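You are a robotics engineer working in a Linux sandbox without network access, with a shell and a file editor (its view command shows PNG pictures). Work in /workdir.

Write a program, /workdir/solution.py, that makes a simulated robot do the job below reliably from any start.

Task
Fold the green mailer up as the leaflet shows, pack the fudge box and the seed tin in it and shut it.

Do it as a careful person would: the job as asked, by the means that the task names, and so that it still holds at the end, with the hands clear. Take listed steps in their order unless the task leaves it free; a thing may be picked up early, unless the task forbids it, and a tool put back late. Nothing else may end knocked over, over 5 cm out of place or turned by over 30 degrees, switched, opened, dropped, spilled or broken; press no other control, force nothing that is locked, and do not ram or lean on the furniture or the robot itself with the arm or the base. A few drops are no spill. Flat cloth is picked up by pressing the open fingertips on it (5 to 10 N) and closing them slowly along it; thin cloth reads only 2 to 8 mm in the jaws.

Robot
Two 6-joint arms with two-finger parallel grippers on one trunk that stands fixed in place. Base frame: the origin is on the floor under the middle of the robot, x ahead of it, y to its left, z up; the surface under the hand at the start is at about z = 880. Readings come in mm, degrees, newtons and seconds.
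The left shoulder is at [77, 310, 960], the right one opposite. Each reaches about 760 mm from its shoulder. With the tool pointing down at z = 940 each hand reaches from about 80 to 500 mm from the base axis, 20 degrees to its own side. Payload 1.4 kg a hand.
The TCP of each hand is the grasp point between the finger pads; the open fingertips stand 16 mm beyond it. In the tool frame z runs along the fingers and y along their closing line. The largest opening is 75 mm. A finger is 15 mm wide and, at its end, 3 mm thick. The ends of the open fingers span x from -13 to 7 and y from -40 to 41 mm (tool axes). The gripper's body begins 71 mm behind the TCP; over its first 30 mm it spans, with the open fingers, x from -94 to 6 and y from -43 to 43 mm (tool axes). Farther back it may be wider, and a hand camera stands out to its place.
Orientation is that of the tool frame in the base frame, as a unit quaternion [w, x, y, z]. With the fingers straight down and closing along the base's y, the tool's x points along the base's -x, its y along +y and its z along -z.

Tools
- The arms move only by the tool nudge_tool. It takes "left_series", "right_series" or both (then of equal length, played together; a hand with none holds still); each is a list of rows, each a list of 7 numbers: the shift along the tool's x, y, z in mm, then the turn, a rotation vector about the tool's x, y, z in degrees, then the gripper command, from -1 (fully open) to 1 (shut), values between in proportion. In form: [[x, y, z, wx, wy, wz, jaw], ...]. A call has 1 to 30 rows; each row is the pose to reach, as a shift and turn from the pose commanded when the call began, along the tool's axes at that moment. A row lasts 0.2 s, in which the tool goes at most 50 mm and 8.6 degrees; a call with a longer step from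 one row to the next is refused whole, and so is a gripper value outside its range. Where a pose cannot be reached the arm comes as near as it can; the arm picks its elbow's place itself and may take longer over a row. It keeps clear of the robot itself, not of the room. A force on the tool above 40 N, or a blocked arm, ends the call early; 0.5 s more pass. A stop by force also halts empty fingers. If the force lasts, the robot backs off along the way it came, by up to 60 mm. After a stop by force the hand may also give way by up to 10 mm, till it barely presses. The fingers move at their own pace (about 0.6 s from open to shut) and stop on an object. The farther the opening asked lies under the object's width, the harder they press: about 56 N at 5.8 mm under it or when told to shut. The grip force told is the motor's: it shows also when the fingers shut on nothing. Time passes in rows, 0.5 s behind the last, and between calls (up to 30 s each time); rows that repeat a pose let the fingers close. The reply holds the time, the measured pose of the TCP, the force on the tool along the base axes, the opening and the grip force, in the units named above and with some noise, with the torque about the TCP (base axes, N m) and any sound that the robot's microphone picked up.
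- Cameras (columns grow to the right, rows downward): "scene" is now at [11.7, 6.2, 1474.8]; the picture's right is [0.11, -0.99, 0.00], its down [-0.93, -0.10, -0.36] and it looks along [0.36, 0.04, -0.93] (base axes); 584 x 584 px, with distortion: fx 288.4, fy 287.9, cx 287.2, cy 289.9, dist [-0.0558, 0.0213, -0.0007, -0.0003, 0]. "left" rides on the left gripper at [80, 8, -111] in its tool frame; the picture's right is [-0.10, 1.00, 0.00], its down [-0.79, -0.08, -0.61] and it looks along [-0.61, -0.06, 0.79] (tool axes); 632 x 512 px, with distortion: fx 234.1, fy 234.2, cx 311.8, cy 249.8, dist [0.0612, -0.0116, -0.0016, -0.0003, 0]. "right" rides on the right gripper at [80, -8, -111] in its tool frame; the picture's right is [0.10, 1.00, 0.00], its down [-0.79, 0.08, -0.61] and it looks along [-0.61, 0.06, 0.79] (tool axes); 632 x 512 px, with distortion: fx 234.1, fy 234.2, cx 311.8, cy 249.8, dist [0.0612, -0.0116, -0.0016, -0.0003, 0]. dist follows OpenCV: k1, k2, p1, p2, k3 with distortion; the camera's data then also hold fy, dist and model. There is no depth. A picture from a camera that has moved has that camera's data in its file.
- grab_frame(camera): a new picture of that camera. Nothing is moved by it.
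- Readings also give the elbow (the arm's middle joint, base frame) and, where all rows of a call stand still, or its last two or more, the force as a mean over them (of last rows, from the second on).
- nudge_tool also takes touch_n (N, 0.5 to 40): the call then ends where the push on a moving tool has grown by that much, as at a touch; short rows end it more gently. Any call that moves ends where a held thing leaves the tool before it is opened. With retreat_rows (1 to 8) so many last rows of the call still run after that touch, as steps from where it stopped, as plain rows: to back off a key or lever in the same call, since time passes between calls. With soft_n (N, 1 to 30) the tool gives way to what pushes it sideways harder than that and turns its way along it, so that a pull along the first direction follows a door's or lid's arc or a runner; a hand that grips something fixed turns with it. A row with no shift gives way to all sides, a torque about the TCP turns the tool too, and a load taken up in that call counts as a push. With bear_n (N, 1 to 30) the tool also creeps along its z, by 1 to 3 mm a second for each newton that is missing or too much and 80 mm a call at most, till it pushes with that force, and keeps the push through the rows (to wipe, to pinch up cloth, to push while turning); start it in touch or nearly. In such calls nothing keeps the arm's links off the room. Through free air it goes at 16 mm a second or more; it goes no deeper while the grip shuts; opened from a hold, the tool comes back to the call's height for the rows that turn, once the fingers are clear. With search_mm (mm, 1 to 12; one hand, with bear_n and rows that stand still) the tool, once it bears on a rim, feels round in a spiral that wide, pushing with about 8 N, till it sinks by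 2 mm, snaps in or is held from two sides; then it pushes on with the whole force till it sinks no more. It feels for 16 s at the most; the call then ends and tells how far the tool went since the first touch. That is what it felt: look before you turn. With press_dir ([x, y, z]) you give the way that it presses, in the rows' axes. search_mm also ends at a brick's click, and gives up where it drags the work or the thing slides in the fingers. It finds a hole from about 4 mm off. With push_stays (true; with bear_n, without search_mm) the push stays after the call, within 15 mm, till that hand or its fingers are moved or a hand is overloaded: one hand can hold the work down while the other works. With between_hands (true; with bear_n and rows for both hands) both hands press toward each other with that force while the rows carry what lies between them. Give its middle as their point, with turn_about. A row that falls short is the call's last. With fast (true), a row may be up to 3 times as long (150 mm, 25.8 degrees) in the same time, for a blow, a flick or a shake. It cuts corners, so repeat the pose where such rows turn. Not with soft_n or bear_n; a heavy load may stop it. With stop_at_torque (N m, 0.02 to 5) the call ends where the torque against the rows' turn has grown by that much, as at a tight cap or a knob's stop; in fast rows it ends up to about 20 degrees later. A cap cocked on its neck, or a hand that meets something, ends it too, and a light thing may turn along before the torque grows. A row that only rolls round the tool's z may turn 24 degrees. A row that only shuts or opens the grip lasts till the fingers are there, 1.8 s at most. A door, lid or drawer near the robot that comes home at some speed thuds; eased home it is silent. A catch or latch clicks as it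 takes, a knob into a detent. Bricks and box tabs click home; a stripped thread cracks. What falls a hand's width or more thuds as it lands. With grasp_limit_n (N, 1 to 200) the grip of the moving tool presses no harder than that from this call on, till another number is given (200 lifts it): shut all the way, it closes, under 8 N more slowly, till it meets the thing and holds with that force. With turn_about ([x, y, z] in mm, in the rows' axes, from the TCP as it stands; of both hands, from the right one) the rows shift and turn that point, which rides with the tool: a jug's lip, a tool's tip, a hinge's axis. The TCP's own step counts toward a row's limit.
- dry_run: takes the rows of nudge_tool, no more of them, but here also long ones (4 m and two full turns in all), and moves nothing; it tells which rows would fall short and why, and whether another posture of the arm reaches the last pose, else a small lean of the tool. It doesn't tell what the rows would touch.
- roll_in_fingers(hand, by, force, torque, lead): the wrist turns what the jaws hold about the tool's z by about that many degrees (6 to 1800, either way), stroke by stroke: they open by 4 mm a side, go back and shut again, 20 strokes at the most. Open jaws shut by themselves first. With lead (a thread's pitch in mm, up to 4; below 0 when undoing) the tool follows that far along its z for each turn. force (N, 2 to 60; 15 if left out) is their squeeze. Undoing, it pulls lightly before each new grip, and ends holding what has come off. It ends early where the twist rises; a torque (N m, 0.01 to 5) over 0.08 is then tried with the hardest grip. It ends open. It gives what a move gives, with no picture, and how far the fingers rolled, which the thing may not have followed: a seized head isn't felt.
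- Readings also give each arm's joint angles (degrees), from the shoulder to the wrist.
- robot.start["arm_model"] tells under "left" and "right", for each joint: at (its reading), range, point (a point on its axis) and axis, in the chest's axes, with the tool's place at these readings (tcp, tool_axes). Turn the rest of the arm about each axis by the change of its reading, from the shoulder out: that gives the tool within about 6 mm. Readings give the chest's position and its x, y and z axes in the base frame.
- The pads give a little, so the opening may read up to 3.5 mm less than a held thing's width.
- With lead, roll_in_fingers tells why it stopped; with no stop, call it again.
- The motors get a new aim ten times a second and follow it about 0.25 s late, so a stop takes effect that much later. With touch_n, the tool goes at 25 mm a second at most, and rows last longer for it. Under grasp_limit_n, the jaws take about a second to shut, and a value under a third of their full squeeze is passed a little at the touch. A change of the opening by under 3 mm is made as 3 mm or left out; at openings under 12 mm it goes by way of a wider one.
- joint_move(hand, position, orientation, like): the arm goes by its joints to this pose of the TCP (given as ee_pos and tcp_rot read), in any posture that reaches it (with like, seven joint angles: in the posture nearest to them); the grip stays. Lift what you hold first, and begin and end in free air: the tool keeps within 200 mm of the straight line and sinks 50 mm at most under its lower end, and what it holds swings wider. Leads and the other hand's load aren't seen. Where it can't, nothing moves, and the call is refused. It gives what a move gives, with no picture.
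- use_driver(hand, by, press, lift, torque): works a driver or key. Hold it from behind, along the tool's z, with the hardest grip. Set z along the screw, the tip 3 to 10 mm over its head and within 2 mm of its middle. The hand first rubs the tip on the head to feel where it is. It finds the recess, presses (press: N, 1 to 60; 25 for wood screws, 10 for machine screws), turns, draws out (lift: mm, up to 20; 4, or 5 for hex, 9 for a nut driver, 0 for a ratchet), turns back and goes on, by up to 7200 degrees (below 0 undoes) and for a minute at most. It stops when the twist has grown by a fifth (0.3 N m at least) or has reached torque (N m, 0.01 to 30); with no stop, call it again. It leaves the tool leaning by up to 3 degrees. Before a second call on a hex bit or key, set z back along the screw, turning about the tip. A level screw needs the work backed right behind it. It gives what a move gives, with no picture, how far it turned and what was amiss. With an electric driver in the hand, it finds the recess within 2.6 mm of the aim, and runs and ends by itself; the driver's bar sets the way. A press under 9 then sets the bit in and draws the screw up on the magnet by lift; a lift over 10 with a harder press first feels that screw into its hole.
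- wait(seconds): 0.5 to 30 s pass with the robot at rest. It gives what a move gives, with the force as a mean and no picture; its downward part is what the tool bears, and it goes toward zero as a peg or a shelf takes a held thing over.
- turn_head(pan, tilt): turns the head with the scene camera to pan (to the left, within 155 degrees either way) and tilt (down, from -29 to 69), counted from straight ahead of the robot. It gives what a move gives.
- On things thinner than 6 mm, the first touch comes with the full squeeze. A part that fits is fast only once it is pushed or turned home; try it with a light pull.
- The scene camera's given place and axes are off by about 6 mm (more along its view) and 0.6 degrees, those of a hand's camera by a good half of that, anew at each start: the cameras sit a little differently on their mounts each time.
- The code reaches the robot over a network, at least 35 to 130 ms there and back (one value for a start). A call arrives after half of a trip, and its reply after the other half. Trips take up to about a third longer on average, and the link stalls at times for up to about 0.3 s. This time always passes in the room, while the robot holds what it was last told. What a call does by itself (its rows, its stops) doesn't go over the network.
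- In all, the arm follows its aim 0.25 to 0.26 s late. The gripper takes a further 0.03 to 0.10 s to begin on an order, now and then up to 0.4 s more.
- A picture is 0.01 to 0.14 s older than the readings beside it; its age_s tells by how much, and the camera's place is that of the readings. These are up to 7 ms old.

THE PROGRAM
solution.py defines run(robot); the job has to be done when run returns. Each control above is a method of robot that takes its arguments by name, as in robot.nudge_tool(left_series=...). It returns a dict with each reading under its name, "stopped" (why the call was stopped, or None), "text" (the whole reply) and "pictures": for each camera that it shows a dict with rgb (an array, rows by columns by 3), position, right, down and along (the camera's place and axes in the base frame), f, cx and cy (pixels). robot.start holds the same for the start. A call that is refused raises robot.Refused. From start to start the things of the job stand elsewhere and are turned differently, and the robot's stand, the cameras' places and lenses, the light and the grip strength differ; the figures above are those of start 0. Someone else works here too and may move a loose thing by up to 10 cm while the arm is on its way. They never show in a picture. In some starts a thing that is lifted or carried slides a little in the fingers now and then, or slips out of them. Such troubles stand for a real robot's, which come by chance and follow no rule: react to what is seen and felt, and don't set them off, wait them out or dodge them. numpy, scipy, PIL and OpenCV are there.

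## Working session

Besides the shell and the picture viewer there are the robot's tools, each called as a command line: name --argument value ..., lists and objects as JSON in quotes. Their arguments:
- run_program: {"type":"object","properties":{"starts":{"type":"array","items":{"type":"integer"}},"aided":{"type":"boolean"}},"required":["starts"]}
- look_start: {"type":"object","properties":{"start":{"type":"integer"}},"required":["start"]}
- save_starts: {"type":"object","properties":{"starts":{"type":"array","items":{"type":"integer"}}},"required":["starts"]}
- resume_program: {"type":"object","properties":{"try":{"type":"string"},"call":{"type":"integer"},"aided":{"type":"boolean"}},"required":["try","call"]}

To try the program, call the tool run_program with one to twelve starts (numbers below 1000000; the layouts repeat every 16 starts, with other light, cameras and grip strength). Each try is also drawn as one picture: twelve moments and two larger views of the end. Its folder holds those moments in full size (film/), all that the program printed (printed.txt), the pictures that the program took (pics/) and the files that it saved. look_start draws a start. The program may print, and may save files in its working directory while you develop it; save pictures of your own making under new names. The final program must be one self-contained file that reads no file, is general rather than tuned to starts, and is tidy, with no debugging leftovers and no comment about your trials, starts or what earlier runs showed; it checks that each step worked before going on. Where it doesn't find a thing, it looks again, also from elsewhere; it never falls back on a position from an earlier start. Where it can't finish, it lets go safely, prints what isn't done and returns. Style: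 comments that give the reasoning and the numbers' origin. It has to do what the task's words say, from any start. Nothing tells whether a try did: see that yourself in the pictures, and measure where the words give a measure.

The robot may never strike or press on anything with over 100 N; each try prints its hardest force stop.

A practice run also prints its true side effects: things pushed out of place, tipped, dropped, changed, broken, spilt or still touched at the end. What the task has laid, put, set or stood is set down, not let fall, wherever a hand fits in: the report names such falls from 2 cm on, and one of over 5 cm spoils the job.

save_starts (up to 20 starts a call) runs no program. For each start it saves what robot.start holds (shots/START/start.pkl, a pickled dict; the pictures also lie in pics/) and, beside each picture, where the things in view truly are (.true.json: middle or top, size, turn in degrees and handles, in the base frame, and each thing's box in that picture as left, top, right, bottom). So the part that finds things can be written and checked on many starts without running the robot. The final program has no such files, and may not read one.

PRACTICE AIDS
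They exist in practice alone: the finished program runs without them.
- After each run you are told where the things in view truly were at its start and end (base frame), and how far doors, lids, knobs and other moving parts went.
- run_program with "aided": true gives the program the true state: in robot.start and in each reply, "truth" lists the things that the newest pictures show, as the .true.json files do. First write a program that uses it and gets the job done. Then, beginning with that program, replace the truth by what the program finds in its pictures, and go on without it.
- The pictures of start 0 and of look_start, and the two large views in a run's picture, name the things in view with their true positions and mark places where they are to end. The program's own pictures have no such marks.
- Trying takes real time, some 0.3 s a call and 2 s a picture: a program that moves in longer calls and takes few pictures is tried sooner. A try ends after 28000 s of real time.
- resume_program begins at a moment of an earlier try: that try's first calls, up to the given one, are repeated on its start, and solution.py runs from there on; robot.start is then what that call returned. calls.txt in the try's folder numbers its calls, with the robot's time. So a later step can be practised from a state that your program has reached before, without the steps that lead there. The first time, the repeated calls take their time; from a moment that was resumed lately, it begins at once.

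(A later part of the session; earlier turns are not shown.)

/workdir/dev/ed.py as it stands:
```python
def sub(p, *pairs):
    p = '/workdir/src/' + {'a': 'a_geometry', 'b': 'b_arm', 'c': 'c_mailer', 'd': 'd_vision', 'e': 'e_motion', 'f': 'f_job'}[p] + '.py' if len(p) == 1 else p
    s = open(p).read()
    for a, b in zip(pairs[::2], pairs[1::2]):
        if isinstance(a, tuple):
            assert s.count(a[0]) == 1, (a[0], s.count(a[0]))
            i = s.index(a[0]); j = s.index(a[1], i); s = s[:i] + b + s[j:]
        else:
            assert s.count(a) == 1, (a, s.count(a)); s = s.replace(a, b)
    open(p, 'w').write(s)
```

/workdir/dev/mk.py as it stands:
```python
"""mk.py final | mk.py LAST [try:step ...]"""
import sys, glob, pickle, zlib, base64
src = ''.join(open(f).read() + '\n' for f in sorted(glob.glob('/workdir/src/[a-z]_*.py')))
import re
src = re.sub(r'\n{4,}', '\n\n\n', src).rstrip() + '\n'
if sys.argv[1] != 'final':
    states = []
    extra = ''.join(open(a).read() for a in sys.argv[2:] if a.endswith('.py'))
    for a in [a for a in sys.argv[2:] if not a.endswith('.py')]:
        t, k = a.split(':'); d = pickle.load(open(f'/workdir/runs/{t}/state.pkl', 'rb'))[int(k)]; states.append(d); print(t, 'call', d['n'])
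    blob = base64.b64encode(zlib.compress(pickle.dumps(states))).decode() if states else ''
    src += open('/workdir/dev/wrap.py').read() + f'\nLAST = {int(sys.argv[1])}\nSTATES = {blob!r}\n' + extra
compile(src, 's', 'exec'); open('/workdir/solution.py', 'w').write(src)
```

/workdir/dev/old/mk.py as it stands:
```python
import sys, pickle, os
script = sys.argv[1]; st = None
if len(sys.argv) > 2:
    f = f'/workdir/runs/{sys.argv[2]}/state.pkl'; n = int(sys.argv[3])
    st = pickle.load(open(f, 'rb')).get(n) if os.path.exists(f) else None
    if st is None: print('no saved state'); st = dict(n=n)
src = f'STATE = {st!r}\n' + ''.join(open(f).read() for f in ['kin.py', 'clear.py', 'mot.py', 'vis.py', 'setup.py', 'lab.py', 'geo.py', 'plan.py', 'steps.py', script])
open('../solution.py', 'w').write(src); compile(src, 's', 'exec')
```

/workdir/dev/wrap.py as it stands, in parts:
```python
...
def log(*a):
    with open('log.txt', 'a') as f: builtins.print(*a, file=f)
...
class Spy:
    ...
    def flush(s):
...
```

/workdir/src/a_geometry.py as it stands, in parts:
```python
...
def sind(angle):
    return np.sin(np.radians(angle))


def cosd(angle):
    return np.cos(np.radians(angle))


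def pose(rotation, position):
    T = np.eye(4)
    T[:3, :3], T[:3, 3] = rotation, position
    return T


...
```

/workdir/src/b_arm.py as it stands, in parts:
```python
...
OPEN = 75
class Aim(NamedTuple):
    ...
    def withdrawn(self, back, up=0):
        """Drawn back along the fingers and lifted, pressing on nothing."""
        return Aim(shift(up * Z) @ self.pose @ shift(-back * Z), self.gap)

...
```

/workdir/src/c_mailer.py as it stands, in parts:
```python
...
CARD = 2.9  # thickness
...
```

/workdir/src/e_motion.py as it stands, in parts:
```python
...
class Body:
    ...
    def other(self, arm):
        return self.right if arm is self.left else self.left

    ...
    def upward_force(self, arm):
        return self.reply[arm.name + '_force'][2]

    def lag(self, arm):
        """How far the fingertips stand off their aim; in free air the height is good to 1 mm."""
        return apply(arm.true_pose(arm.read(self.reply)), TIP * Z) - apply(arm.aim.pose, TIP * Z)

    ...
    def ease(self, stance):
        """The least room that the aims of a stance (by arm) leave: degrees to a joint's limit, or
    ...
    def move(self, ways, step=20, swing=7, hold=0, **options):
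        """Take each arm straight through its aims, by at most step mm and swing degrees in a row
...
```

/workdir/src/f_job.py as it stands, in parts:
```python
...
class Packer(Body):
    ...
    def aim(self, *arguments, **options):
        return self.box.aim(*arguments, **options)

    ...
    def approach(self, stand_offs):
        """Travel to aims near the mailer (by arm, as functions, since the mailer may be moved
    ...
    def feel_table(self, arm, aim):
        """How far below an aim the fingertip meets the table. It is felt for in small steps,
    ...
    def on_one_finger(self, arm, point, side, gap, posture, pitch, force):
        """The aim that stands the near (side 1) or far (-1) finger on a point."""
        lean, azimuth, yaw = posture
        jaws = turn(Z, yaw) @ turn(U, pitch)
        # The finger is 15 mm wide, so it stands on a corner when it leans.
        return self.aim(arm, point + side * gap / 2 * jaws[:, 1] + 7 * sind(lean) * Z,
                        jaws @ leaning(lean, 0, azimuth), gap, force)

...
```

View /tmp/v.png

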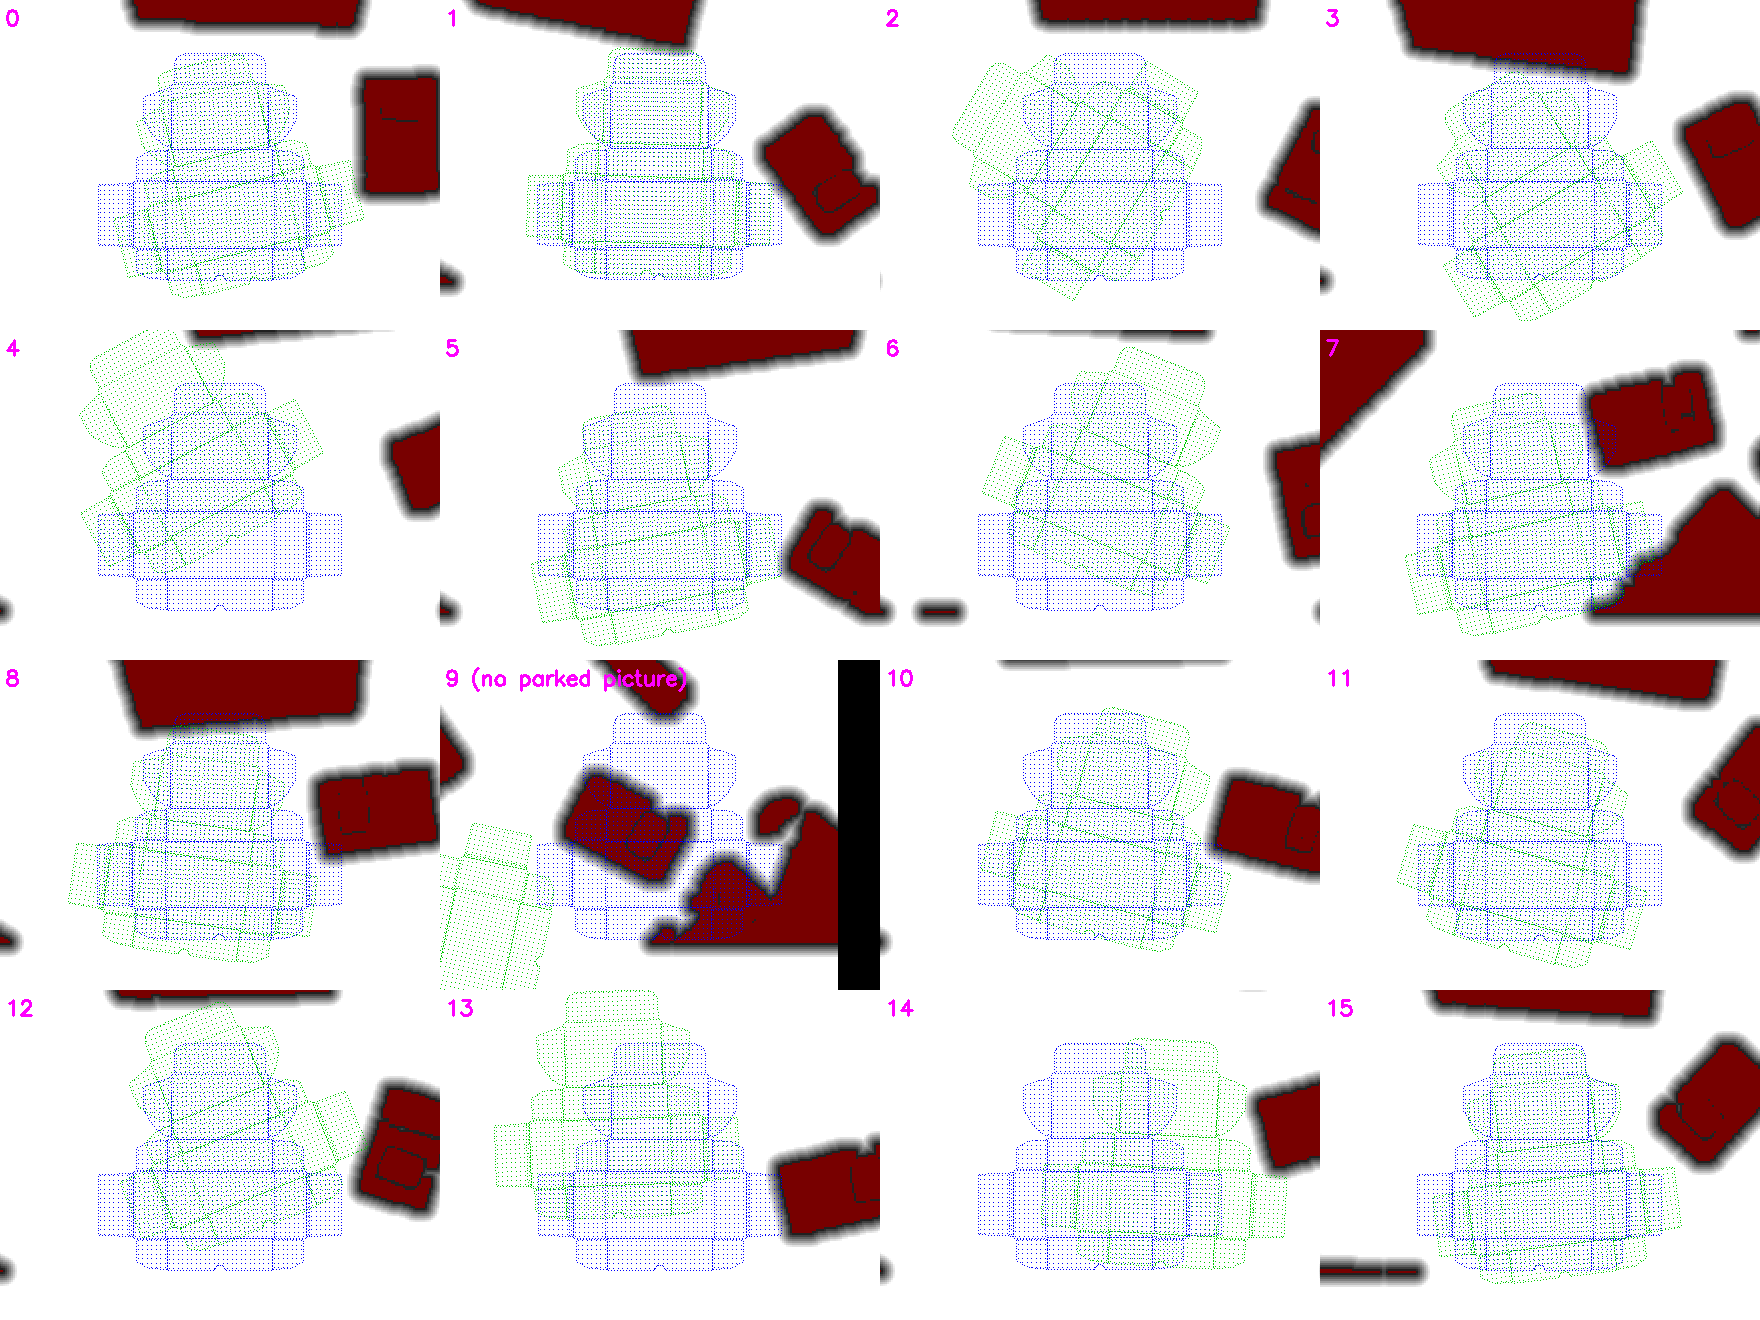

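```bash
cd /workdir/dev; export OMP_NUM_THREADS=1 OPENBLAS_NUM_THREADS=1; (python3 fake.py 7 0 1 2 3 4 5 6 8 10 11 12 13 14 15 > /tmp/fake.txt 2>&1 &) ; grep -v 'travel:' ../runs/066_start19/log.txt | cut -c1-190 | head -42; echo; grep -v 'travel:\|feel_table' ../runs/066_start20/log.txt | cut -c1-190 | head -50
```

```text
CAL [0.2, -0.0, 0.7, 4.8, -0.3, -0.6, -0.6, 1.0, 0.4, 1.5, -0.5, 0.1, -0.1, -0.1, 0.3] [-0.4, 0.2, -0.3, -2.6, -0.6, 0.5, 0.6, -1.0, -0.4, 1.6, -0.6, 7.7, -0.6, 0.0, 0.1] [ 2.9  1.  -1.   0.
== 0 raise the front wall from call 28 t=38
   look 33 approach moved[-0.7  0.2 -0.2] err[2.2 1.2 0. ] 7s
[34 52] raise_front:1166<counted l[-6 82 1] d[6 4 5] F[-4 0 28] w0.0 M[331 84 742]-59
[35 53] feel_table:1011<raise_front r[38 -101 10] d[0 0 1] F[1 0 4] w75.2
[36 54] feel_table:1011<raise_front r[38 -101 9] d[0 -1 0] F[0 0 2] w75.2
[37 55] feel_table:1011<raise_front r[38 -101 8] d[0 -1 0] F[1 0 2] w75.2
[38 56] feel_table:1011<raise_front r[38 -101 7] d[0 -1 -1] F[1 0 5] w75.2
[39 57] raise_front:1169<counted r[38 -93 6] d[0 3 0] F[0 -4 1] w75.2
[40 58] raise_front:1171<counted l[-7 79 1] d[7 7 5] F[-5 5 27] w0.0 r[38 -90 10] d[1 -4 -4] F[-1 -3 -2] w75.2 M[331 84 742]-59/1
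[41 59] raise_front:1177<counted r[38 -90 9] d[0 -4 -5] F[-1 -8 2] w75.2
[42 60] raise_front:1177<counted r[38 -90 8] d[0 -3 -5] F[0 -6 1] w75.2 M[331 84 742]-59
[43 61] raise_front:1177<counted r[38 -90 7] d[0 -3 -5] F[0 -9 6] w75.2
[44 61] raise_front:1177<counted r[38 -90 6] d[0 -3 -6] F[3 -12 11] w75.2
!! raise the front wall: the finger has slipped off the edge
[45 66] raise_front:1178<counted r[36 -22 128] d[2 -40 -14] F[0 -3 0] w75.2 M[331 83 742]-59
[46 67]  l[1 84 8] d[-1 2 -1] F[1 1 2] w0.0 r[38 -60 115] d[0 -1 -1] F[0 2 0] w75.2 M[332 83 742]-59
[47 69] release:858 l[-40 103 51] d[1 1 3] F[1 3 -2] w38.0
[48 71] release:858 r[66 -67 171] d[1 1 1] F[0 0 -2] w75.2
   look 53 step moved[ 0.2 -0.4  0.3] err[1.  0.4 0.3] TILT=0/0 FR=-0/-0 BA=1/0 LFE=-0/0 RFE=0/-0 8s
   look 58 approach moved[ 1.3 -0.3 -0.2] err[2.3 0.2 0.1] 7s
[59 82] raise_front:1166<counted l[-7 84 2] d[7 2 4] F[-4 -1 27] w0.0
[60 83] feel_table:1011<raise_front r[37 -101 13] d[1 -1 -2] F[0 0 2] w75.2
[61 84] feel_table:1011<raise_front r[36 -101 11] d[2 0 -2] F[-1 0 2] w75.2
[62 85] feel_table:1011<raise_front r[37 -102 8] d[1 0 -1] F[1 0 2] w75.2
[63 86] feel_table:1011<raise_front r[37 -102 7] d[1 0 -1] F[1 -2 4] w75.2
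[64 86] feel_table:1011<raise_front r[37 -102 6] d[1 1 -3] F[2 -3 10] w74.8
[65 88] raise_front:1169<counted r[37 -93 7] d[1 3 -1] F[0 -5 3] w75.2
[66 89] raise_front:1171<counted l[-8 81 1] d[8 5 5] F[-4 4 25] w0.0 r[37 -90 9] d[1 -4 -3] F[1 -10 0] w75.2
[67 90] raise_front:1177<counted r[37 -90 8] d[1 -4 -4] F[0 -13 2] w75.2
[68 91] raise_front:1177<counted r[37 -90 7] d[1 -4 -5] F[0 -11 1] w75.2
[69 92] raise_front:1177<counted r[37 -90 7] d[1 -4 -6] F[1 -7 6] w75.2 M[332 82 742]-59
[70 92] raise_front:1177<counted r[37 -90 7] d[1 -3 -7] F[0 -7 8] w75.2
!! raise the front wall: the finger has slipped off the edge
[71 97] raise_front:1178<counted r[36 -21 127] d[2 -40 -14] F[0 -4 0] w75.2
[72 98]  l[0 86 7] d[0 0 -1] F[-3 -2 5] w0.0 r[38 -61 114] d[0 -1 -1] F[-1 1 0] w75.2 M[332 81 742]-59
[73 100] release:858 l[-39 103 51] d[0 1 2] F[1 0 -2] w38.0 M[334 81 742]-59
[74 102] release:858 r[67 -65 170] d[-1 -1 2] F[0 -1 -2] w75.2
   look 79 step moved[1.6 1.9 0.2] err[1.2 1.4 0.3] TILT=0/0 FR=-0/-0 BA=1/0 LFE=-0/0 RFE=0/-0 9s
   look 84 approach moved[ 1.2 -0.5 -0.2] err[2.4 0.9 0.1] 9s
[85 114] raise_front:1166<counted l[-7 83 2] d[7 3 4] F[-2 0 26] w0.0
[86 115] feel_table:1011<raise_front r[38 -102 13] d[0 0 -2] F[-1 0 3] w75.2

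CAL [-0.1, -0.0, -0.1, 6.4, -1.1, 1.2, -0.1, -2.0, 2.6, -0.0, -0.4, -9.4, 0.1, 0.1, 0.1] [-0.3, 0.6, -0.8, -1.7, 0.4, 3.1, 0.1, 1.9, -2.6, -1.8, -1.9, -6.0, -0.2, 0.2, -0.1] [ 2.7 -0.5  2.6 
== 0 raise the front wall from call 28 t=41
   look 33 approach moved[-0.7  2.2 -0.1] err[ 2.   1.7 -0.7] 8s
[34 59] raise_front:1166<counted l[-5 85 0] d[5 1 6] F[-1 -2 23] w0.0 M[484 166 742]-62
[44 68] raise_front:1169<counted r[40 -100 4] d[-2 10 1] F[1 -8 5] w75.0
[45 70] raise_front:1171<counted l[-5 80 -1] d[5 6 7] F[-1 4 21] w0.0 r[40 -90 8] d[-2 -5 -4] F[0 0 -2] w75.0
[46 71] raise_front:1177<counted r[40 -90 8] d[-2 -5 -5] F[0 -7 0] w75.0
[47 72] raise_front:1177<counted r[40 -90 7] d[-2 -5 -6] F[1 -8 1] w75.0
[48 72] raise_front:1177<counted r[40 -90 6] d[-2 -5 -7] F[1 -13 4] w75.0
[49 73] raise_front:1177<counted r[40 -90 6] d[-2 -5 -8] F[1 -13 7] w75.0
[50 74] raise_front:1177<counted r[40 -90 6] d[-2 -4 -9] F[2 -12 7] w75.0
[51 75] raise_front:1177<counted r[40 -90 6] d[-2 -4 -11] F[2 -12 10] w75.0
!! raise the front wall: the finger has slipped off the edge
[52 79] raise_front:1178<counted r[40 -31 128] d[-2 -32 -16] F[1 -6 0] w75.0 M[484 165 745]-62/3 BA=3
[53 81]  l[0 86 8] d[0 0 -2] F[-3 -5 2] w0.0 r[39 -61 114] d[-1 -2 -2] F[3 -8 0] w75.0 M[484 165 744]-62/2
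[54 83] release:858 l[-34 101 55] d[-1 1 2] F[-1 -3 -1] w38.1 M[493 163 744]-61/2
[55 84] release:858 r[39 -62 118] d[-1 -1 -1] F[1 -9 -1] w75.0
   look 60 step moved[7.4 4.9 1.5] err[ 2.6 -0.1 -0.3] TILT=0/0 FR=7/0 BA=3/4 LFE=2/-0 RFE=3/-0 8s
   look 65 approach moved[-1.3  1.7 -0.2] err[ 1.3  1.6 -0.5] FR=7/0 9s
[66 97] raise_front:1166<counted l[-4 84 0] d[4 2 6] F[0 -1 23] w0.0 M[493 163 747]-61/4
[76 106] raise_front:1169<counted r[36 -91 8] d[2 1 -2] F[0 3 0] w75.0
[77 108] raise_front:1171<counted l[-4 80 -1] d[4 6 7] F[-2 1 22] w0.0 r[40 -86 11] d[-2 -8 -5] F[0 -10 -1] w75.0 M[493 163 747]-61/5 BA=5
[78 109] raise_front:1177<counted r[40 -87 11] d[-2 -8 -7] F[1 -12 2] w75.0
[79 110] raise_front:1177<counted r[40 -87 10] d[-2 -8 -8] F[1 -4 2] w75.0
[80 111] raise_front:1177<counted r[40 -87 9] d[-2 -8 -8] F[0 -8 2] w75.0
[81 112] raise_front:1177<counted r[40 -87 8] d[-2 -8 -9] F[1 -9 4] w75.0 M[493 163 747]-61/4
[82 112] raise_front:1177<counted r[40 -87 8] d[-2 -8 -10] F[1 -9 5] w75.0
[83 113] raise_front:1177<counted r[40 -87 8] d[-2 -7 -11] F[2 -7 8] w75.0
!! raise the front wall: the finger has slipped off the edge
[84 118] raise_front:1178<counted r[40 -43 123] d[-2 -21 -11] F[0 -9 0] w75.0 M[506 170 783]-61/39 LOW=3 BA=38 FR=5 ROW=2
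[85 119]  l[2 86 10] d[-2 0 -4] F[-1 -1 1] w0.0 r[39 -66 110] d[-1 2 2] F[1 -1 -2] w75.0 M[494 162 744]-60/2 LOW=1 BA=10 FR=1 ROW=1
[86 121] release:858 l[-36 101 54] d[1 2 3] F[1 2 -2] w38.1 M[503 164 754]-60/11
[87 123] release:858 r[38 -64 115] d[0 0 2] F[0 -2 -2] w75.0
   look 92 step moved[5.2 6.6 0.7] err[ 2.6 -1.1 -0.8] TILT=11/0 FR=3/1 BA=12/11 LFE=0/0 RFE=1/-0 12s
   look 97 approach moved[-0.4  1.2 -0.1] err[ 2.3  0.1 -0.9] TILT=11/0 10s
[98 137] raise_front:1166<counted l[-6 82 -1] d[6 4 7] F[-3 -2 24] w0.0
[107 145] raise_front:1169<counted r[37 -91 9] d[1 0 -2] F[1 -7 2] w75.0 M[503 164 751]-60/8
[108 147] raise_front:1171<counted l[-5 78 -3] d[5 8 9] F[-1 2 23] w0.0 r[39 -81 14] d[-1 -13 -7] F[0 -5 -1] w75.0 M[503 164 752]-60/9
[109 148] raise_front:1177<counted r[39 -81 14] d[-1 -13 -9] F[0 -9 0] w75.0
[110 148] raise_front:1177<counted r[39 -81 13] d[-1 -13 -10] F[-1 -2 1] w75.0
[111 149] raise_front:1177<counted r[39 -81 13] d[-1 -14 -11] F[0 -8 2] w75.0
[112 150] raise_front:1177<counted r[39 -81 11] d[-1 -14 -11] F[1 -7 3] w75.0
[113 151] raise_front:1177<counted r[39 -81 11] d[-1 -14 -12] F[1 -4 2] w75.0
[114 152] raise_front:1177<counted r[39 -80 9] d[-1 -14 -12] F[0 -9 4] w75.0
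!! raise the front wall: the finger has slipped off the edge
[115 156] raise_front:1178<counted r[40 -50 97] d[-2 -28 -12] F[1 -3 -2] w75.0 M[512 169 778]-60/33 LOW=4 BA=33 FR=3 ROW=3
[116 158]  l[0 85 7] d[0 1 -2] F[-1 -1 2] w0.0 r[39 -79 86] d[-1 0 -2] F[0 -6 0] w75.0 M[503 164 754]-60/11 LOW=1 BA=11 FR=1 ROW=1
[117 160] release:858 l[-39 90 55] d[1 0 2] F[2 5 -1] w38.1 M[507 170 755]-63/11
[118 162] release:858 r[78 -88 131] d[-1 1 3] F[-1 -4 -2] w75.0
   look 123 step moved[-2.6  4.7 -2.1] err[ 3.  -1.5 -0. ] TILT=11/0 FR=2/1 BA=12/11 LFE=0/-0 RFE=1/-0 10s
```

```bash
cd /workdir/dev; cat > x3.py <<'E'

FINE = 0.15
def experiment(self):
    def on_arc(how, angle, force=10, off=0, drop=0, hinge=66.5):
        arm, u, posture, pitch, yaw = how
        radius = 131 + hinge
        point = np.array([u, hinge - radius * cosd(angle) - off, radius * sind(angle) - drop])
        return self.on_one_finger(arm, point, 1, OPEN, (*posture, yaw), pitch, force * V)
    def hold(how, against=0):
        arm, u = how[:2]
        return self.on_one_finger(self.other(arm), np.array([40 - u, 86, CARD - 1.5]), -1, 0, (40, 180, 0), -5, (0, -against, -22))
    arm, holder = self.right, self.left
    base = dict(u=40, lean=28, pitch=6, yaw=3, force=10, seat=1)
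    first = True
    for change in VARIANTS:
        P = {**base, **change}; how = (arm, P['u'], (P['lean'], 180), P['pitch'], P['yaw']); F = P['force']
        self.robot.flush(); log('## variant', change, 'room', round(self.ease({arm: on_arc(how, 0, 0, 8, 3), holder: hold(how)})))
        try:
            if first:
                self.approach({holder: lambda: hold(how).withdrawn(0, 45), arm: lambda: on_arc(how, 0, 0, off=8, drop=-45)})
                self.move({holder: [hold(how).withdrawn(0, 3), hold(how)]}); first = False
            else:
                self.move({arm: [on_arc(how, 0, 0, off=8, drop=-20)], holder: [hold(how)]})
            drop = self.feel_table(arm, on_arc(how, 0, 0, off=8))
            self.move({arm: [on_arc(how, 0, 0, 8, drop), on_arc(how, 0, 0, -4, drop)]}, step=8)
            self.move({arm: [on_arc(how, 0, F, drop=drop + 0.5)], holder: [hold(how, 4)]}, step=12, hold=1)
            for depth in np.arange(2, 10, 1.5):
                if self.upward_force(arm) < 8 and P['seat']:
                    self.move({arm: [on_arc(how, 0, F, drop=drop + depth)]})
            for angle in (0, 0.7, 1.5, 3, 8):
                self.move({arm: [on_arc(how, angle, F, drop=drop)]})
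            self.robot.flush(); log('RESULT', change, 'drop', round(drop, 1), 'BA', self.robot.ang.get('back'), 'lag', self.lag(arm) @ self.box.pose[:3, :3])
            self.move({arm: [on_arc(how, 6, 0, 0, drop), on_arc(how, 6, 0, 10, drop)], holder: [hold(how)]})
        except Trouble as e:
            log('trouble', e); self.move({arm: [arm.aim.withdrawn(0, 25)]})
E
(echo "VARIANTS = [{}, dict(yaw=9), dict(yaw=-3), dict(pitch=14), dict(pitch=0), dict(force=5), dict(force=15), dict(seat=0), dict(lean=40), dict(lean=16), dict(u=70), {}]"; cat x3.py) > /tmp/x.py; python3 mk.py 0 066_start19:0 /tmp/x.py; cat /tmp/fake.txt
```

```text
066_start19 call 28
```

resume_program --try "066_start19" --call 28 --aided true

```text
start 19: the program ran to its end; ended at 218 s after 193 calls; force stops 1, the hardest at 52 N; side effects: gift box back is still touched; picture: runs/067_start19/film.png
truly, at the start (base frame, mm): green mailer middle [331.0, 84.0, 741.0], turned -59.0 degrees; fudge box middle [416.0, -285.0, 759.0], turned 120.0 degrees; green mailer inside top [335.0, 86.0, 743.0], turned -59.0 degrees; seed tin middle [505.0, -240.0, 758.0], turned 113.0 degrees; coffee bean beaker middle [340.0, -650.0, 920.0], turned 90.0 degrees; sponge middle [485.0, -555.0, 896.0]; green mailer front wall middle [247.0, 33.0, 741.0], turned to 0.0 degrees (shut 90.0, open 0.0); green mailer left front ear middle [178.0, 149.0, 741.0], turned to -0.0 degrees (shut 90.0, open 0.0); green mailer left outer wall middle [258.0, 204.0, 741.0], turned to 0.0 degrees (shut 90.0, open 0.0); green mailer left wall top middle [240.0, 235.0, 741.0], turned to 0.0 degrees (shut 90.0, open 0.0); green mailer back wall middle [416.0, 135.0, 741.0], turned to -0.0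 degrees (shut 90.0, open 0.0); green mailer left inner wall middle [221.0, 265.0, 741.0], turned to 0.0 degrees (shut 90.0, open 0.0); green mailer left back ear middle [345.0, 250.0, 741.0], turned to 0.0 degrees (shut 90.0, open 0.0); green mailer right front ear middle [318.0, -82.0, 741.0], turned to -0.0 degrees (shut 90.0, open 0.0); green mailer right outer wall middle [404.0, -37.0, 741.0], turned to 0.0 degrees (shut 90.0, open 0.0); green mailer right wall top middle [423.0, -67.0, 741.0], turned to 0.0 degrees (shut 90.0, open 0.0)
truly, at the end (base frame, mm): green mailer middle [340.0, 79.0, 742.0], turned -57.0 degrees; fudge box middle [416.0, -285.0, 759.0], turned 120.0 degrees; green mailer inside top [343.0, 81.0, 743.0], turned -57.0 degrees; seed tin middle [505.0, -240.0, 758.0], turned 113.0 degrees; green mailer back wall middle [423.0, 133.0, 741.0], turned to 0.1 degrees (shut 90.0, open 0.0); green mailer front wall middle [257.0, 25.0, 742.0], turned to 0.8 degrees (shut 90.0, open 0.0); green mailer right front ear middle [332.0, -87.0, 742.0], turned to -0.1 degrees (shut 90.0, open 0.0); green mailer lid middle [504.0, 187.0, 741.0], turned to 0.0 degrees (shut 90.0, open 0.0); green mailer left back ear middle [348.0, 245.0, 742.0], turned to 0.1 degrees (shut 90.0, open 0.0); green mailer right back ear middle [495.0, 20.0, 742.0], turned to 0.1 degrees (shut 90.0, open 0.0); green mailer left outer wall middle [263.0, 197.0, 742.0], turned to 0.2 degrees (shut 90.0, open 0.0); green mailer left lid wing middle [439.0, 289.0, 742.0], turned to 0.1 degrees (shut 90.0, open 0.0); green mailer right outer wall middle [417.0, -39.0, 742.0], turned to 0.2 degrees (shut 90.0, open 0.0); green mailer right lid wing middle [572.0, 86.0, 742.0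], turned to 0.1 degrees (shut 90.0, open 0.0); green mailer left front ear middle [184.0, 138.0, 742.0], turned to -0.1 degrees (shut 90.0, open 0.0); green mailer right wall top middle [437.0, -69.0, 742.0], turned to -0.0 degrees (shut 90.0, open 0.0)
truly, parts that move: green mailer front wall turns from 90 (shut) to 0 (open) degrees: 0 at the start, 0 to 2.6 on the way, 0.8 at the end; green mailer left front ear turns from 90 (shut) to 0 (open) degrees: -0 at the start, -0.1 to -0 on the way, -0.1 at the end; green mailer left outer wall turns from 90 (shut) to 0 (open) degrees: 0 at the start, 0 to 1.4 on the way, 0.2 at the end; green mailer left wall top turns from 90 (shut) to 0 (open) degrees: 0 at the start, 0 to 0 on the way, -0 at the end; green mailer back wall turns from 90 (shut) to 0 (open) degrees: -0 at the start, -0 to 7.6 on the way, 0.1 at the end; green mailer left inner wall turns from 90 (shut) to 0 (open) degrees: 0 at the start, 0 to 0 on the way, 0 at the end; green mailer left back ear turns from 90 (shut) to 0 (open) degrees: 0 at the start, 0 to 0.1 on the way, 0.1 at the end; green mailer right front ear turns from 90 (shut) to 0 (open) degrees: -0 at the start, -0.1 to -0 on the way, -0.1 at the end
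```

```bash
cd /workdir/dev; grep -E '^##|RESULT|trouble|>>' ../runs/067_start19/log.txt | cut -c1-200; grep -v 'travel:' ../runs/067_start19/log.txt | sed 's/<run//; s/experiment:/e/' | cut -c1-170 | head -75; cat /tmp/fake.txt
```

```text
## variant {} room 21
RESULT {} drop 0.6 BA 7.4 lag [0.3 4.2 2.4]
## variant {'yaw': 9} room 19
RESULT {'yaw': 9} drop 1.3 BA 7.5 lag [1.1 4.  1.9]
## variant {'yaw': -3} room 22
RESULT {'yaw': -3} drop 1.1 BA 7.6 lag [-0.6  5.2  3. ]
## variant {'pitch': 14} room 7
RESULT {'pitch': 14} drop 0.7 BA 7.2 lag [1.3 4.5 1.1]
## variant {'pitch': 0} room 30
RESULT {'pitch': 0} drop -1.7 BA -0.0 lag [-3.9 43.2  8.9]
## variant {'force': 5} room 21
RESULT {'force': 5} drop 1.3 BA 7.1 lag [-1.5  3.4  0.9]
## variant {'force': 15} room 21
RESULT {'force': 15} drop 1.3 BA 7.3 lag [ 3.4 10.4  3.2]
## variant {'seat': 0} room 21
RESULT {'seat': 0} drop 1.0 BA 7.4 lag [-0.7  8.7  3.1]
## variant {'lean': 40} room 29
RESULT {'lean': 40} drop 1.0 BA 7.4 lag [-0.6  9.1  3. ]
## variant {'lean': 16} room 9
RESULT {'lean': 16} drop 1.4 BA 7.6 lag [-1.   9.5  3.8]
## variant {'u': 70} room 28
trouble stopped in row 2 (left hand): the force on the tool passed its limit at 52 N (the readings are from after the stop); the commanded pose is now the measured one
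   >> stopped in row 2 (left hand): the force on the tool passed its limit at 52 N (the readings are from after the stop); the commanded pose is now the measured one
## variant {} room 21
RESULT {} drop 1.2 BA 7.1 lag [1.  8.8 1.8]
## variant {} room 21
   look 33 approach moved[-0.4 -0.3 -0.2] err[2.4 0.7 0. ] 6s
[34 46] e1800 l[-7.3 81.9 0.3] d[7.3 4.1 5.6] F[-3.8 -1.7 26.4] w0.0 M[331 84 742]-59
[35 48] feel_table:1028<experiment r[38.9 -101.3 10.5] d[-0.8 -0.4 0.7] F[0.2 -0.1 2.1] w75.2
[36 48] feel_table:1028<experiment r[39.2 -101.6 8.8] d[-1.1 -0.1 0.4] F[0.8 -2.1 1.4] w75.2
[37 49] feel_table:1028<experiment r[39.1 -101.0 7.1] d[-1.1 -0.8 0.1] F[-0.2 -0.3 1.9] w75.2
[38 50] feel_table:1028<experiment r[38.5 -101.3 6.6] d[-0.5 -0.4 -1.4] F[2.0 0.2 4.9] w75.2
[39 51] e1804 r[38.3 -92.8 6.4] d[-0.2 3.0 0.1] F[0.3 -3.4 1.4] w75.2
[40 53] e1805 l[-7.7 77.7 -0.7] d[7.7 8.3 6.6] F[-5.1 2.0 25.7] w0.0 r[38.1 -89.4 9.3] d[-0.0 -4.4 -3.2] F[-0.0 -4.9 -3.0] w75.2 BA=0.4
[41 54] e1808 r[38.2 -89.6 8.9] d[-0.1 -4.2 -4.3] F[-0.1 -5.1 -1.3] w75.2
[42 54] e1808 r[38.0 -89.8 7.2] d[0.1 -4.0 -4.2] F[0.6 -6.6 2.0] w75.2 BA=0.1
[43 55] e1808 r[38.0 -89.9 6.7] d[0.0 -3.9 -5.2] F[1.2 -6.9 6.5] w75.2
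[44 56] e1808 r[38.2 -89.9 6.3] d[-0.2 -3.8 -6.3] F[2.0 -11.2 10.4] w75.2
[45 57] e1810 r[38.2 -89.6 9.3] d[-0.1 -4.2 -2.7] F[-0.1 -5.3 -3.2] w75.2 M[332 84 742]-59 BA=0.4
[46 57] e1810 r[38.4 -89.4 11.5] d[-0.3 -4.3 -2.5] F[-0.8 -6.0 -1.6] w75.2 M[332 84 743]-59/1 BA=1.1
[47 58] e1810 r[38.4 -89.4 13.8] d[-0.3 -4.3 -2.1] F[-0.2 -7.8 -2.6] w75.2 M[332 84 743]-59/2 LOW=0.3 BA=1.7 ROW=0.2
[48 59] e1810 r[38.1 -89.3 18.5] d[-0.0 -4.2 -1.6] F[0.1 -4.3 -2.9] w75.2 M[332 84 745]-59/3 FR=0.4 LOW=0.5 BA=2.9 ROW=0.5
[49 60] e1810 r[38.4 -87.7 36.4] d[-0.3 -4.2 -2.4] F[-0.4 -7.3 -3.4] w75.2 M[332 84 750]-59/7 FR=2.6 LOW=1.4 BA=7.4 ROW=1.3
RESULT {} drop 0.6 BA 7.4 lag [0.3 4.2 2.4]
[50 61] e1812 l[-6.4 81.1 1.1] d[6.4 4.9 4.8] F[-3.8 -1.1 27.5] w0.0 r[37.6 -103.3 26.4] d[0.5 0.7 0.8] F[-1.0 3.8 -2.2] w75.2 M[332 84 742]-59 FR=0.8 LOW=0.3 BA=0.1 ROW=
## variant {'yaw': 9} room 19
[51 62] e1802 l[-6.4 81.1 1.1] d[6.4 4.9 4.8] F[-4.2 -1.7 27.6] w0.0 r[34.2 -100.3 27.3] d[-0.0 -1.8 -0.1] F[0.8 -4.1 0.8] w75.2
[52 63] feel_table:1028<experiment r[34.7 -101.6 12.3] d[-0.6 -0.6 -1.0] F[0.4 -0.6 1.1] w75.2
[53 64] feel_table:1028<experiment r[34.5 -101.9 10.1] d[-0.3 -0.3 -0.9] F[-0.8 -0.2 2.4] w75.2
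[54 64] feel_table:1028<experiment r[34.3 -101.9 8.0] d[-0.2 -0.3 -0.8] F[-0.6 0.5 1.8] w75.2
[55 65] feel_table:1028<experiment r[34.2 -102.0 6.3] d[-0.0 -0.2 -1.1] F[0.4 -0.0 4.4] w75.2
[56 66] feel_table:1028<experiment r[34.2 -102.0 5.9] d[-0.1 -0.1 -2.7] F[2.7 -3.7 9.4] w75.2
[57 67] e1804 r[35.3 -96.3 5.4] d[-1.1 6.2 0.5] F[0.6 -4.2 2.6] w75.2
[58 69] e1805 l[-7.4 78.4 0.5] d[7.4 7.6 5.4] F[-4.3 1.0 25.1] w0.0 r[35.0 -90.5 7.3] d[-0.9 -3.7 -1.9] F[0.0 -5.2 0.3] w75.2
[59 70] e1808 r[35.1 -90.4 7.1] d[-0.9 -3.8 -3.2] F[0.5 -9.3 2.0] w75.2
[60 70] e1808 r[35.5 -90.7 6.7] d[-1.3 -3.4 -4.3] F[1.2 -12.4 6.3] w75.2
[61 71] e1808 r[35.3 -90.8 6.4] d[-1.2 -3.4 -5.4] F[1.6 -11.5 8.1] w75.2
[62 72] e1810 r[35.5 -90.2 7.7] d[-1.3 -4.0 -1.8] F[-0.6 -4.8 -2.8] w75.2
[63 73] e1810 r[35.1 -89.8 10.3] d[-0.9 -4.3 -2.0] F[0.1 -5.7 -3.4] w75.2 M[332 84 742]-59/1 BA=0.8
[64 74] e1810 r[35.4 -90.0 12.4] d[-1.3 -4.1 -1.4] F[0.3 -7.3 -2.5] w75.2 M[332 84 743]-59/1 BA=1.4
[65 74] e1810 r[35.1 -89.5 18.3] d[-0.9 -4.4 -2.1] F[-0.2 -4.6 -3.1] w75.2 M[332 84 745]-59/3 LOW=0.6 BA=3.1 ROW=0.5
[66 75] e1810 r[35.2 -88.3 35.3] d[-1.1 -4.0 -1.9] F[0.5 -8.0 -2.2] w75.2 M[332 84 750]-59/7 FR=2.5 LOW=1.4 BA=7.5 ROW=1.3
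RESULT {'yaw': 9} drop 1.3 BA 7.5 lag [1.1 4.  1.9]
[67 76] e1812 l[-6.0 81.3 2.4] d[6.0 4.7 3.5] F[-3.4 -0.3 23.4] w0.0 r[35.4 -104.0 25.1] d[-1.3 0.9 1.4] F[-1.1 3.7 -1.0] w75.2 M[332 84 742]-59 FR=0.8 LOW=0.3 BA=0.1 ROW
## variant {'yaw': -3} room 22
[68 78] e1802 l[-6.0 81.3 2.4] d[6.0 4.7 3.5] F[-3.9 -0.0 23.1] w0.0 r[40.7 -103.1 26.7] d[1.2 1.3 0.5] F[-0.8 4.5 -2.1] w75.2
[69 78] feel_table:1028<experiment r[41.4 -102.0 11.5] d[0.6 0.3 -0.3] F[1.1 -0.2 2.0] w75.2
[70 79] feel_table:1028<experiment r[41.5 -102.3 10.1] d[0.5 0.5 -0.9] F[0.3 -1.3 2.2] w75.2
[71 80] feel_table:1028<experiment r[41.3 -102.0 7.6] d[0.6 0.2 -0.4] F[0.3 -1.1 1.2] w75.2
[72 81] feel_table:1028<experiment r[41.8 -101.9 6.6] d[0.1 0.2 -1.4] F[-0.8 -0.2 2.0] w75.2
[73 82] feel_table:1028<experiment r[42.0 -102.3 6.1] d[-0.0 0.5 -2.9] F[0.5 -1.3 7.4] w75.2
[74 83] e1804 r[40.9 -91.7 6.7] d[1.0 2.0 -0.6] F[1.1 -4.8 1.0] w75.2
[75 84] e1805 l[-7.0 78.7 1.3] d[7.0 7.3 4.6] F[-2.8 2.9 24.6] w0.0 r[41.1 -88.4 8.2] d[0.9 -5.4 -2.7] F[-0.9 -5.8 -2.1] w75.2 FR=0.6
[76 85] e1808 r[41.2 -88.4 8.0] d[0.8 -5.3 -4.0] F[0.6 -11.9 0.3] w75.2
[77 86] e1808 r[41.1 -88.6 7.3] d[0.9 -5.1 -4.8] F[-1.1 -9.8 4.2] w75.2
[78 87] e1808 r[41.1 -88.8 7.1] d[0.8 -5.0 -6.0] F[-0.3 -9.6 7.6] w75.2
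[79 87] e1808 r[41.1 -88.9 6.9] d[0.8 -4.9 -7.4] F[0.7 -10.5 8.1] w75.2
[80 88] e1810 r[41.3 -88.4 7.8] d[0.7 -5.4 -1.7] F[0.2 -8.9 -2.3] w75.2
[81 89] e1810 r[41.2 -88.6 10.4] d[0.8 -5.1 -1.9] F[0.3 -6.9 -2.2] w75.2 M[332 84 742]-59/1 BA=0.7
[82 90] e1810 r[41.2 -88.2 13.8] d[0.7 -5.5 -2.6] F[-0.7 -7.6 -2.7] w75.2 M[332 84 743]-59/2 BA=1.7
[83 91] e1810 r[41.3 -88.2 19.1] d[0.6 -5.3 -2.7] F[-0.1 -6.1 -2.6] w75.2 M[332 84 745]-59/3 FR=0.8 LOW=0.6 BA=3.2 ROW=0.5
[84 91] e1810 r[41.3 -86.6 36.5] d[0.6 -5.2 -3.0] F[-1.2 -8.6 -2.7] w75.2 M[333 84 750]-59/8 FR=2.5 LOW=1.4 BA=7.6 ROW=1.3
RESULT {'yaw': -3} drop 1.1 BA 7.6 lag [-0.6  5.2  3. ]
[85 93] e1812 l[-6.3 81.0 1.6] d[6.3 5.0 4.3] F[-4.8 -1.1 26.5] w0.0 r[40.6 -103.1 25.3] d[1.4 0.5 1.4] F[0.5 -1.0 -0.6] w75.2 M[332 84 742]-59 FR=0.8 LOW=0.2 BA=0.1 ROW=
## variant {'pitch': 14} room 7
[86 94] e1802 l[-6.3 81.0 1.6] d[6.3 5.0 4.3] F[-3.7 -0.7 26.5] w0.0 r[38.3 -102.4 31.7] d[-0.2 -0.2 0.6] F[-0.3 3.3 -1.7] w75.2
[87 95] feel_table:1028<experiment r[38.2 -102.7 16.2] d[-0.1 0.0 0.1] F[-0.1 2.6 -1.1] w75.2
[88 96] feel_table:1028<experiment r[38.0 -102.4 14.4] d[0.1 -0.2 -0.1] F[0.8 0.2 1.5] w75.2
[89 96] feel_table:1028<experiment r[38.2 -102.4 11.9] d[-0.1 -0.3 0.4] F[0.9 -3.5 4.4] w75.2
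[90 97] feel_table:1028<experiment r[38.3 -102.5 11.6] d[-0.2 -0.1 -1.3] F[1.7 -4.4 8.5] w75.2
[91 98] e1804 r[39.2 -100.7 10.3] d[-1.1 10.0 1.3] F[2.0 -6.3 7.1] w75.2
[92 100] e1805 l[-6.9 78.8 0.8] d[6.9 7.2 5.1] F[-4.1 3.1 25.3] w0.0 r[39.2 -90.0 13.5] d[-1.1 -4.7 -2.4] F[-0.4 -5.4 -2.9] w75.2 FR=0.6
[93 101] e1808 r[39.4 -90.1 13.1] d[-1.3 -4.6 -3.5] F[-1.3 -8.1 0.5] w75.2
[94 102] e1808 r[39.6 -90.3 12.6] d[-1.5 -4.4 -4.5] F[0.4 -7.9 4.2] w75.2
[95 102] e1808 r[39.7 -90.4 12.4] d[-1.6 -4.3 -5.8] F[1.2 -8.1 8.2] w75.2
[96 103] e1810 r[39.1 -89.8 13.9] d[-1.1 -4.8 -2.3] F[-0.1 -3.4 -3.6] w75.2
[97 104] e1810 r[39.2 -89.9 15.2] d[-1.1 -4.7 -1.2] F[0.6 -4.8 -2.5] w75.2 M[332 84 742]-58/1 BA=0.5
[98 105] e1810 r[39.3 -89.9 18.0] d[-1.2 -4.7 -1.2] F[0.3 -6.8 -3.0] w75.2 M[333 84 743]-58/1 BA=1.4
[99 106] e1810 r[39.4 -89.7 23.1] d[-1.3 -4.7 -1.2] F[0.3 -8.7 -5.0] w75.2 M[333 84 745]-58/3 LOW=0.5 BA=2.8 ROW=0.4
[100 106] e1810 r[39.4 -88.2 40.2] d[-1.3 -4.5 -1.1] F[0.4 -7.0 -3.9] w75.2 M[333 84 750]-58/7 FR=2.4 LOW=1.3 BA=7.2 ROW=1.3
#### 7   site1 [370. 200.] -90   site1 [370. 180.] -90   site1 [400. 150.] -90   site1 [385.  55.] -90  t=368 cpu=18
#### 0   site1 [360. 130.] -90   site1 [360. 130.] -90   site1 [390. 130.] -90   site1 [385.  55.] -90  t=355 cpu=17
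#### 1   site1 [360. 140.] -90   site1 [360. 140.] -90   site1 [390. 150.] -90   site1 [385.  55.] -90  t=349 cpu=16
#### 2   site1 [360. 130.] -90   site1 [360. 130.] -90   site1 [390. 130.] -90   site1 [385.  55.] -90  t=359 cpu=20
#### 3   site1 [330. 160.] -90   site1 [360. 130.] -90   site1 [390. 130.] -90   site1 [385.  55.] -90  t=365 cpu=23
#### 4   site1 [360. 130.] -90   site1 [360. 130.] -90   site1 [390. 130.] -90   site1 [385.  55.] -90  t=356 cpu=25
#### 5   site1 [360. 130.] -90   site1 [360. 130.] -90   site1 [390. 130.] -90   site1 [385.  55.] -90  t=365 cpu=22
#### 6   site1 [360. 130.] -90   site1 [360. 130.] -90   site1 [390. 130.] -90   site1 [385.  55.] -90  t=354 cpu=20
#### 8   site1 [330. 120.] -90   site2 [360. 170.] -90   site1 [390. 180.] -90   site1 [385.  55.] -90  t=376 cpu=18
#### 10   site1 [360. 150.] -90   site1 [360. 150.] -90   site1 [390. 150.] -90   site1 [385.  55.] -90  t=355 cpu=17
#### 11   site1 [360. 130.] -90   site1 [360. 130.] -90   site1 [390. 130.] -90   site1 [385.  55.] -90  t=355 cpu=18
#### 12   site1 [360. 130.] -90   site1 [360. 130.] -90   site1 [390. 130.] -90   site1 [385.  55.] -90  t=355 cpu=19
#### 13  t=356 cpu=19
   raise_front:325 {'arms': -1}
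   raise_front:327 {'arms': -3}   site1 [360. 150.] -90   site1 [360. 150.] -90   site1 [390. 150.] -90   site1 [385.  55.] -90
#### 14   site1 [360. 130.] -90   site1 [360. 130.] -90   site1 [390. 130.] -90   site1 [385.  55.] -90  t=357 cpu=20
#### 15   site1 [360. 130.] -90   site1 [360. 130.] -90   site1 [390. 130.] -90   site1 [385.  55.] -90  t=357 cpu=19
```

```bash
cd /workdir/dev; python3 - <<'E'
from ed import sub
sub('x3.py', """            for angle in (0, 0.7, 1.5, 3, 8):
                self.move({arm: [on_arc(how, angle, F, drop=drop)]})
""", """            for angles in P['lift']:
                self.move({arm: [on_arc(how, angle, F, drop=drop) for angle in angles]})
""", "seat=1)", "seat=1, lift=[(0.5, 1.5, 3, 6, 9, 12)])", "on_arc(how, 6, 0, 0, drop), on_arc(how, 6, 0, 10, drop)]", "on_arc(how, 9, 0, 0, drop), on_arc(how, 9, 0, 12, drop)]")
E
(echo "VARIANTS = [{}, {}, dict(lift=[(0,), (0.5, 1.5, 3, 6, 9, 12)]), dict(lift=[(0.5, 1.5), (3, 6, 9, 12)]), dict(lift=[(0, .2, .4, .7, 1, 1.5, 2, 3, 4.5, 6, 9, 12)]), dict(seat=0), dict(pitch=12), dict(yaw=9), dict(force=6), dict(lean=40), dict(pitch=3), {}]"; cat x3.py) > /tmp/x.py; python3 mk.py 0 066_start19:0 /tmp/x.py
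```

```text
066_start19 call 28
```

resume_program --try "066_start19" --call 28 --aided true

```text
start 19: the program ran to its end; ended at 211 s after 169 calls; force stops 0; side effects: gift box back is still touched; picture: runs/068_start19/film.png
truly, at the start (base frame, mm): green mailer middle [331.0, 84.0, 741.0], turned -59.0 degrees; fudge box middle [416.0, -285.0, 759.0], turned 120.0 degrees; green mailer inside top [335.0, 86.0, 743.0], turned -59.0 degrees; seed tin middle [505.0, -240.0, 758.0], turned 113.0 degrees; coffee bean beaker middle [340.0, -650.0, 920.0], turned 90.0 degrees; sponge middle [485.0, -555.0, 896.0]; green mailer front wall middle [247.0, 33.0, 741.0], turned to 0.0 degrees (shut 90.0, open 0.0); green mailer left front ear middle [178.0, 149.0, 741.0], turned to -0.0 degrees (shut 90.0, open 0.0); green mailer left outer wall middle [258.0, 204.0, 741.0], turned to 0.0 degrees (shut 90.0, open 0.0); green mailer left wall top middle [240.0, 235.0, 741.0], turned to 0.0 degrees (shut 90.0, open 0.0); green mailer back wall middle [416.0, 135.0, 741.0], turned to -0.0 degrees (shut 90.0, open 0.0); green mailer left inner wall middle [221.0, 265.0, 741.0], turned to 0.0 degrees (shut 90.0, open 0.0); green mailer left back ear middle [345.0, 250.0, 741.0], turned to 0.0 degrees (shut 90.0, open 0.0); green mailer right front ear middle [318.0, -82.0, 741.0], turned to -0.0 degrees (shut 90.0, open 0.0); green mailer right outer wall middle [404.0, -37.0, 741.0], turned to 0.0 degrees (shut 90.0, open 0.0); green mailer right wall top middle [423.0, -67.0, 741.0], turned to 0.0 degrees (shut 90.0, open 0.0)
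truly, at the end (base frame, mm): green mailer middle [335.0, 82.0, 742.0], turned -58.0 degrees; fudge box middle [416.0, -285.0, 759.0], turned 120.0 degrees; green mailer inside top [338.0, 84.0, 743.0], turned -58.0 degrees; seed tin middle [505.0, -240.0, 758.0], turned 113.0 degrees; green mailer back wall middle [419.0, 136.0, 741.0], turned to 0.1 degrees (shut 90.0, open 0.0); green mailer front wall middle [251.0, 29.0, 742.0], turned to 0.5 degrees (shut 90.0, open 0.0); green mailer right front ear middle [325.0, -84.0, 742.0], turned to -0.0 degrees (shut 90.0, open 0.0); green mailer lid middle [501.0, 188.0, 741.0], turned to 0.0 degrees (shut 90.0, open 0.0); green mailer left back ear middle [345.0, 249.0, 742.0], turned to 0.1 degrees (shut 90.0, open 0.0); green mailer right back ear middle [490.0, 21.0, 742.0], turned to 0.0 degrees (shut 90.0, open 0.0); green mailer right outer wall middle [410.0, -37.0, 742.0], turned to 0.1 degrees (shut 90.0, open 0.0); green mailer left lid wing middle [437.0, 291.0, 742.0], turned to 0.0 degrees (shut 90.0, open 0.0); green mailer left outer wall middle [259.0, 201.0, 742.0], turned to 0.1 degrees (shut 90.0, open 0.0); green mailer right lid wing middle [567.0, 86.0, 742.0], turned to 0.0 degrees (shut 90.0, open 0.0); green mailer right wall top middle [430.0, -67.0, 742.0], turned to -0.2 degrees (shut 90.0, open 0.0); green mailer left front ear middle [180.0, 144.0, 742.0], turned to -0.1 degrees (shut 90.0, open 0.0)
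truly, parts that move: green mailer front wall turns from 90 (shut) to 0 (open) degrees: 0 at the start, 0 to 4.1 on the way, 0.5 at the end; green mailer left front ear turns from 90 (shut) to 0 (open) degrees: -0 at the start, -0.2 to -0 on the way, -0.1 at the end; green mailer left outer wall turns from 90 (shut) to 0 (open) degrees: 0 at the start, 0 to 2 on the way, 0.1 at the end; green mailer left wall top turns from 90 (shut) to 0 (open) degrees: 0 at the start, -0.1 to 0 on the way, -0.1 at the end; green mailer back wall turns from 90 (shut) to 0 (open) degrees: -0 at the start, -0 to 11 on the way, 0.1 at the end; green mailer left inner wall turns from 90 (shut) to 0 (open) degrees: 0 at the start, 0 to 0 on the way, 0 at the end; green mailer left back ear turns from 90 (shut) to 0 (open) degrees: 0 at the start, 0 to 0.1 on the way, 0.1 at the end; green mailer right front ear turns from 90 (shut) to 0 (open) degrees: -0 at the start, -0.2 to -0 on the way, -0 at the end
```

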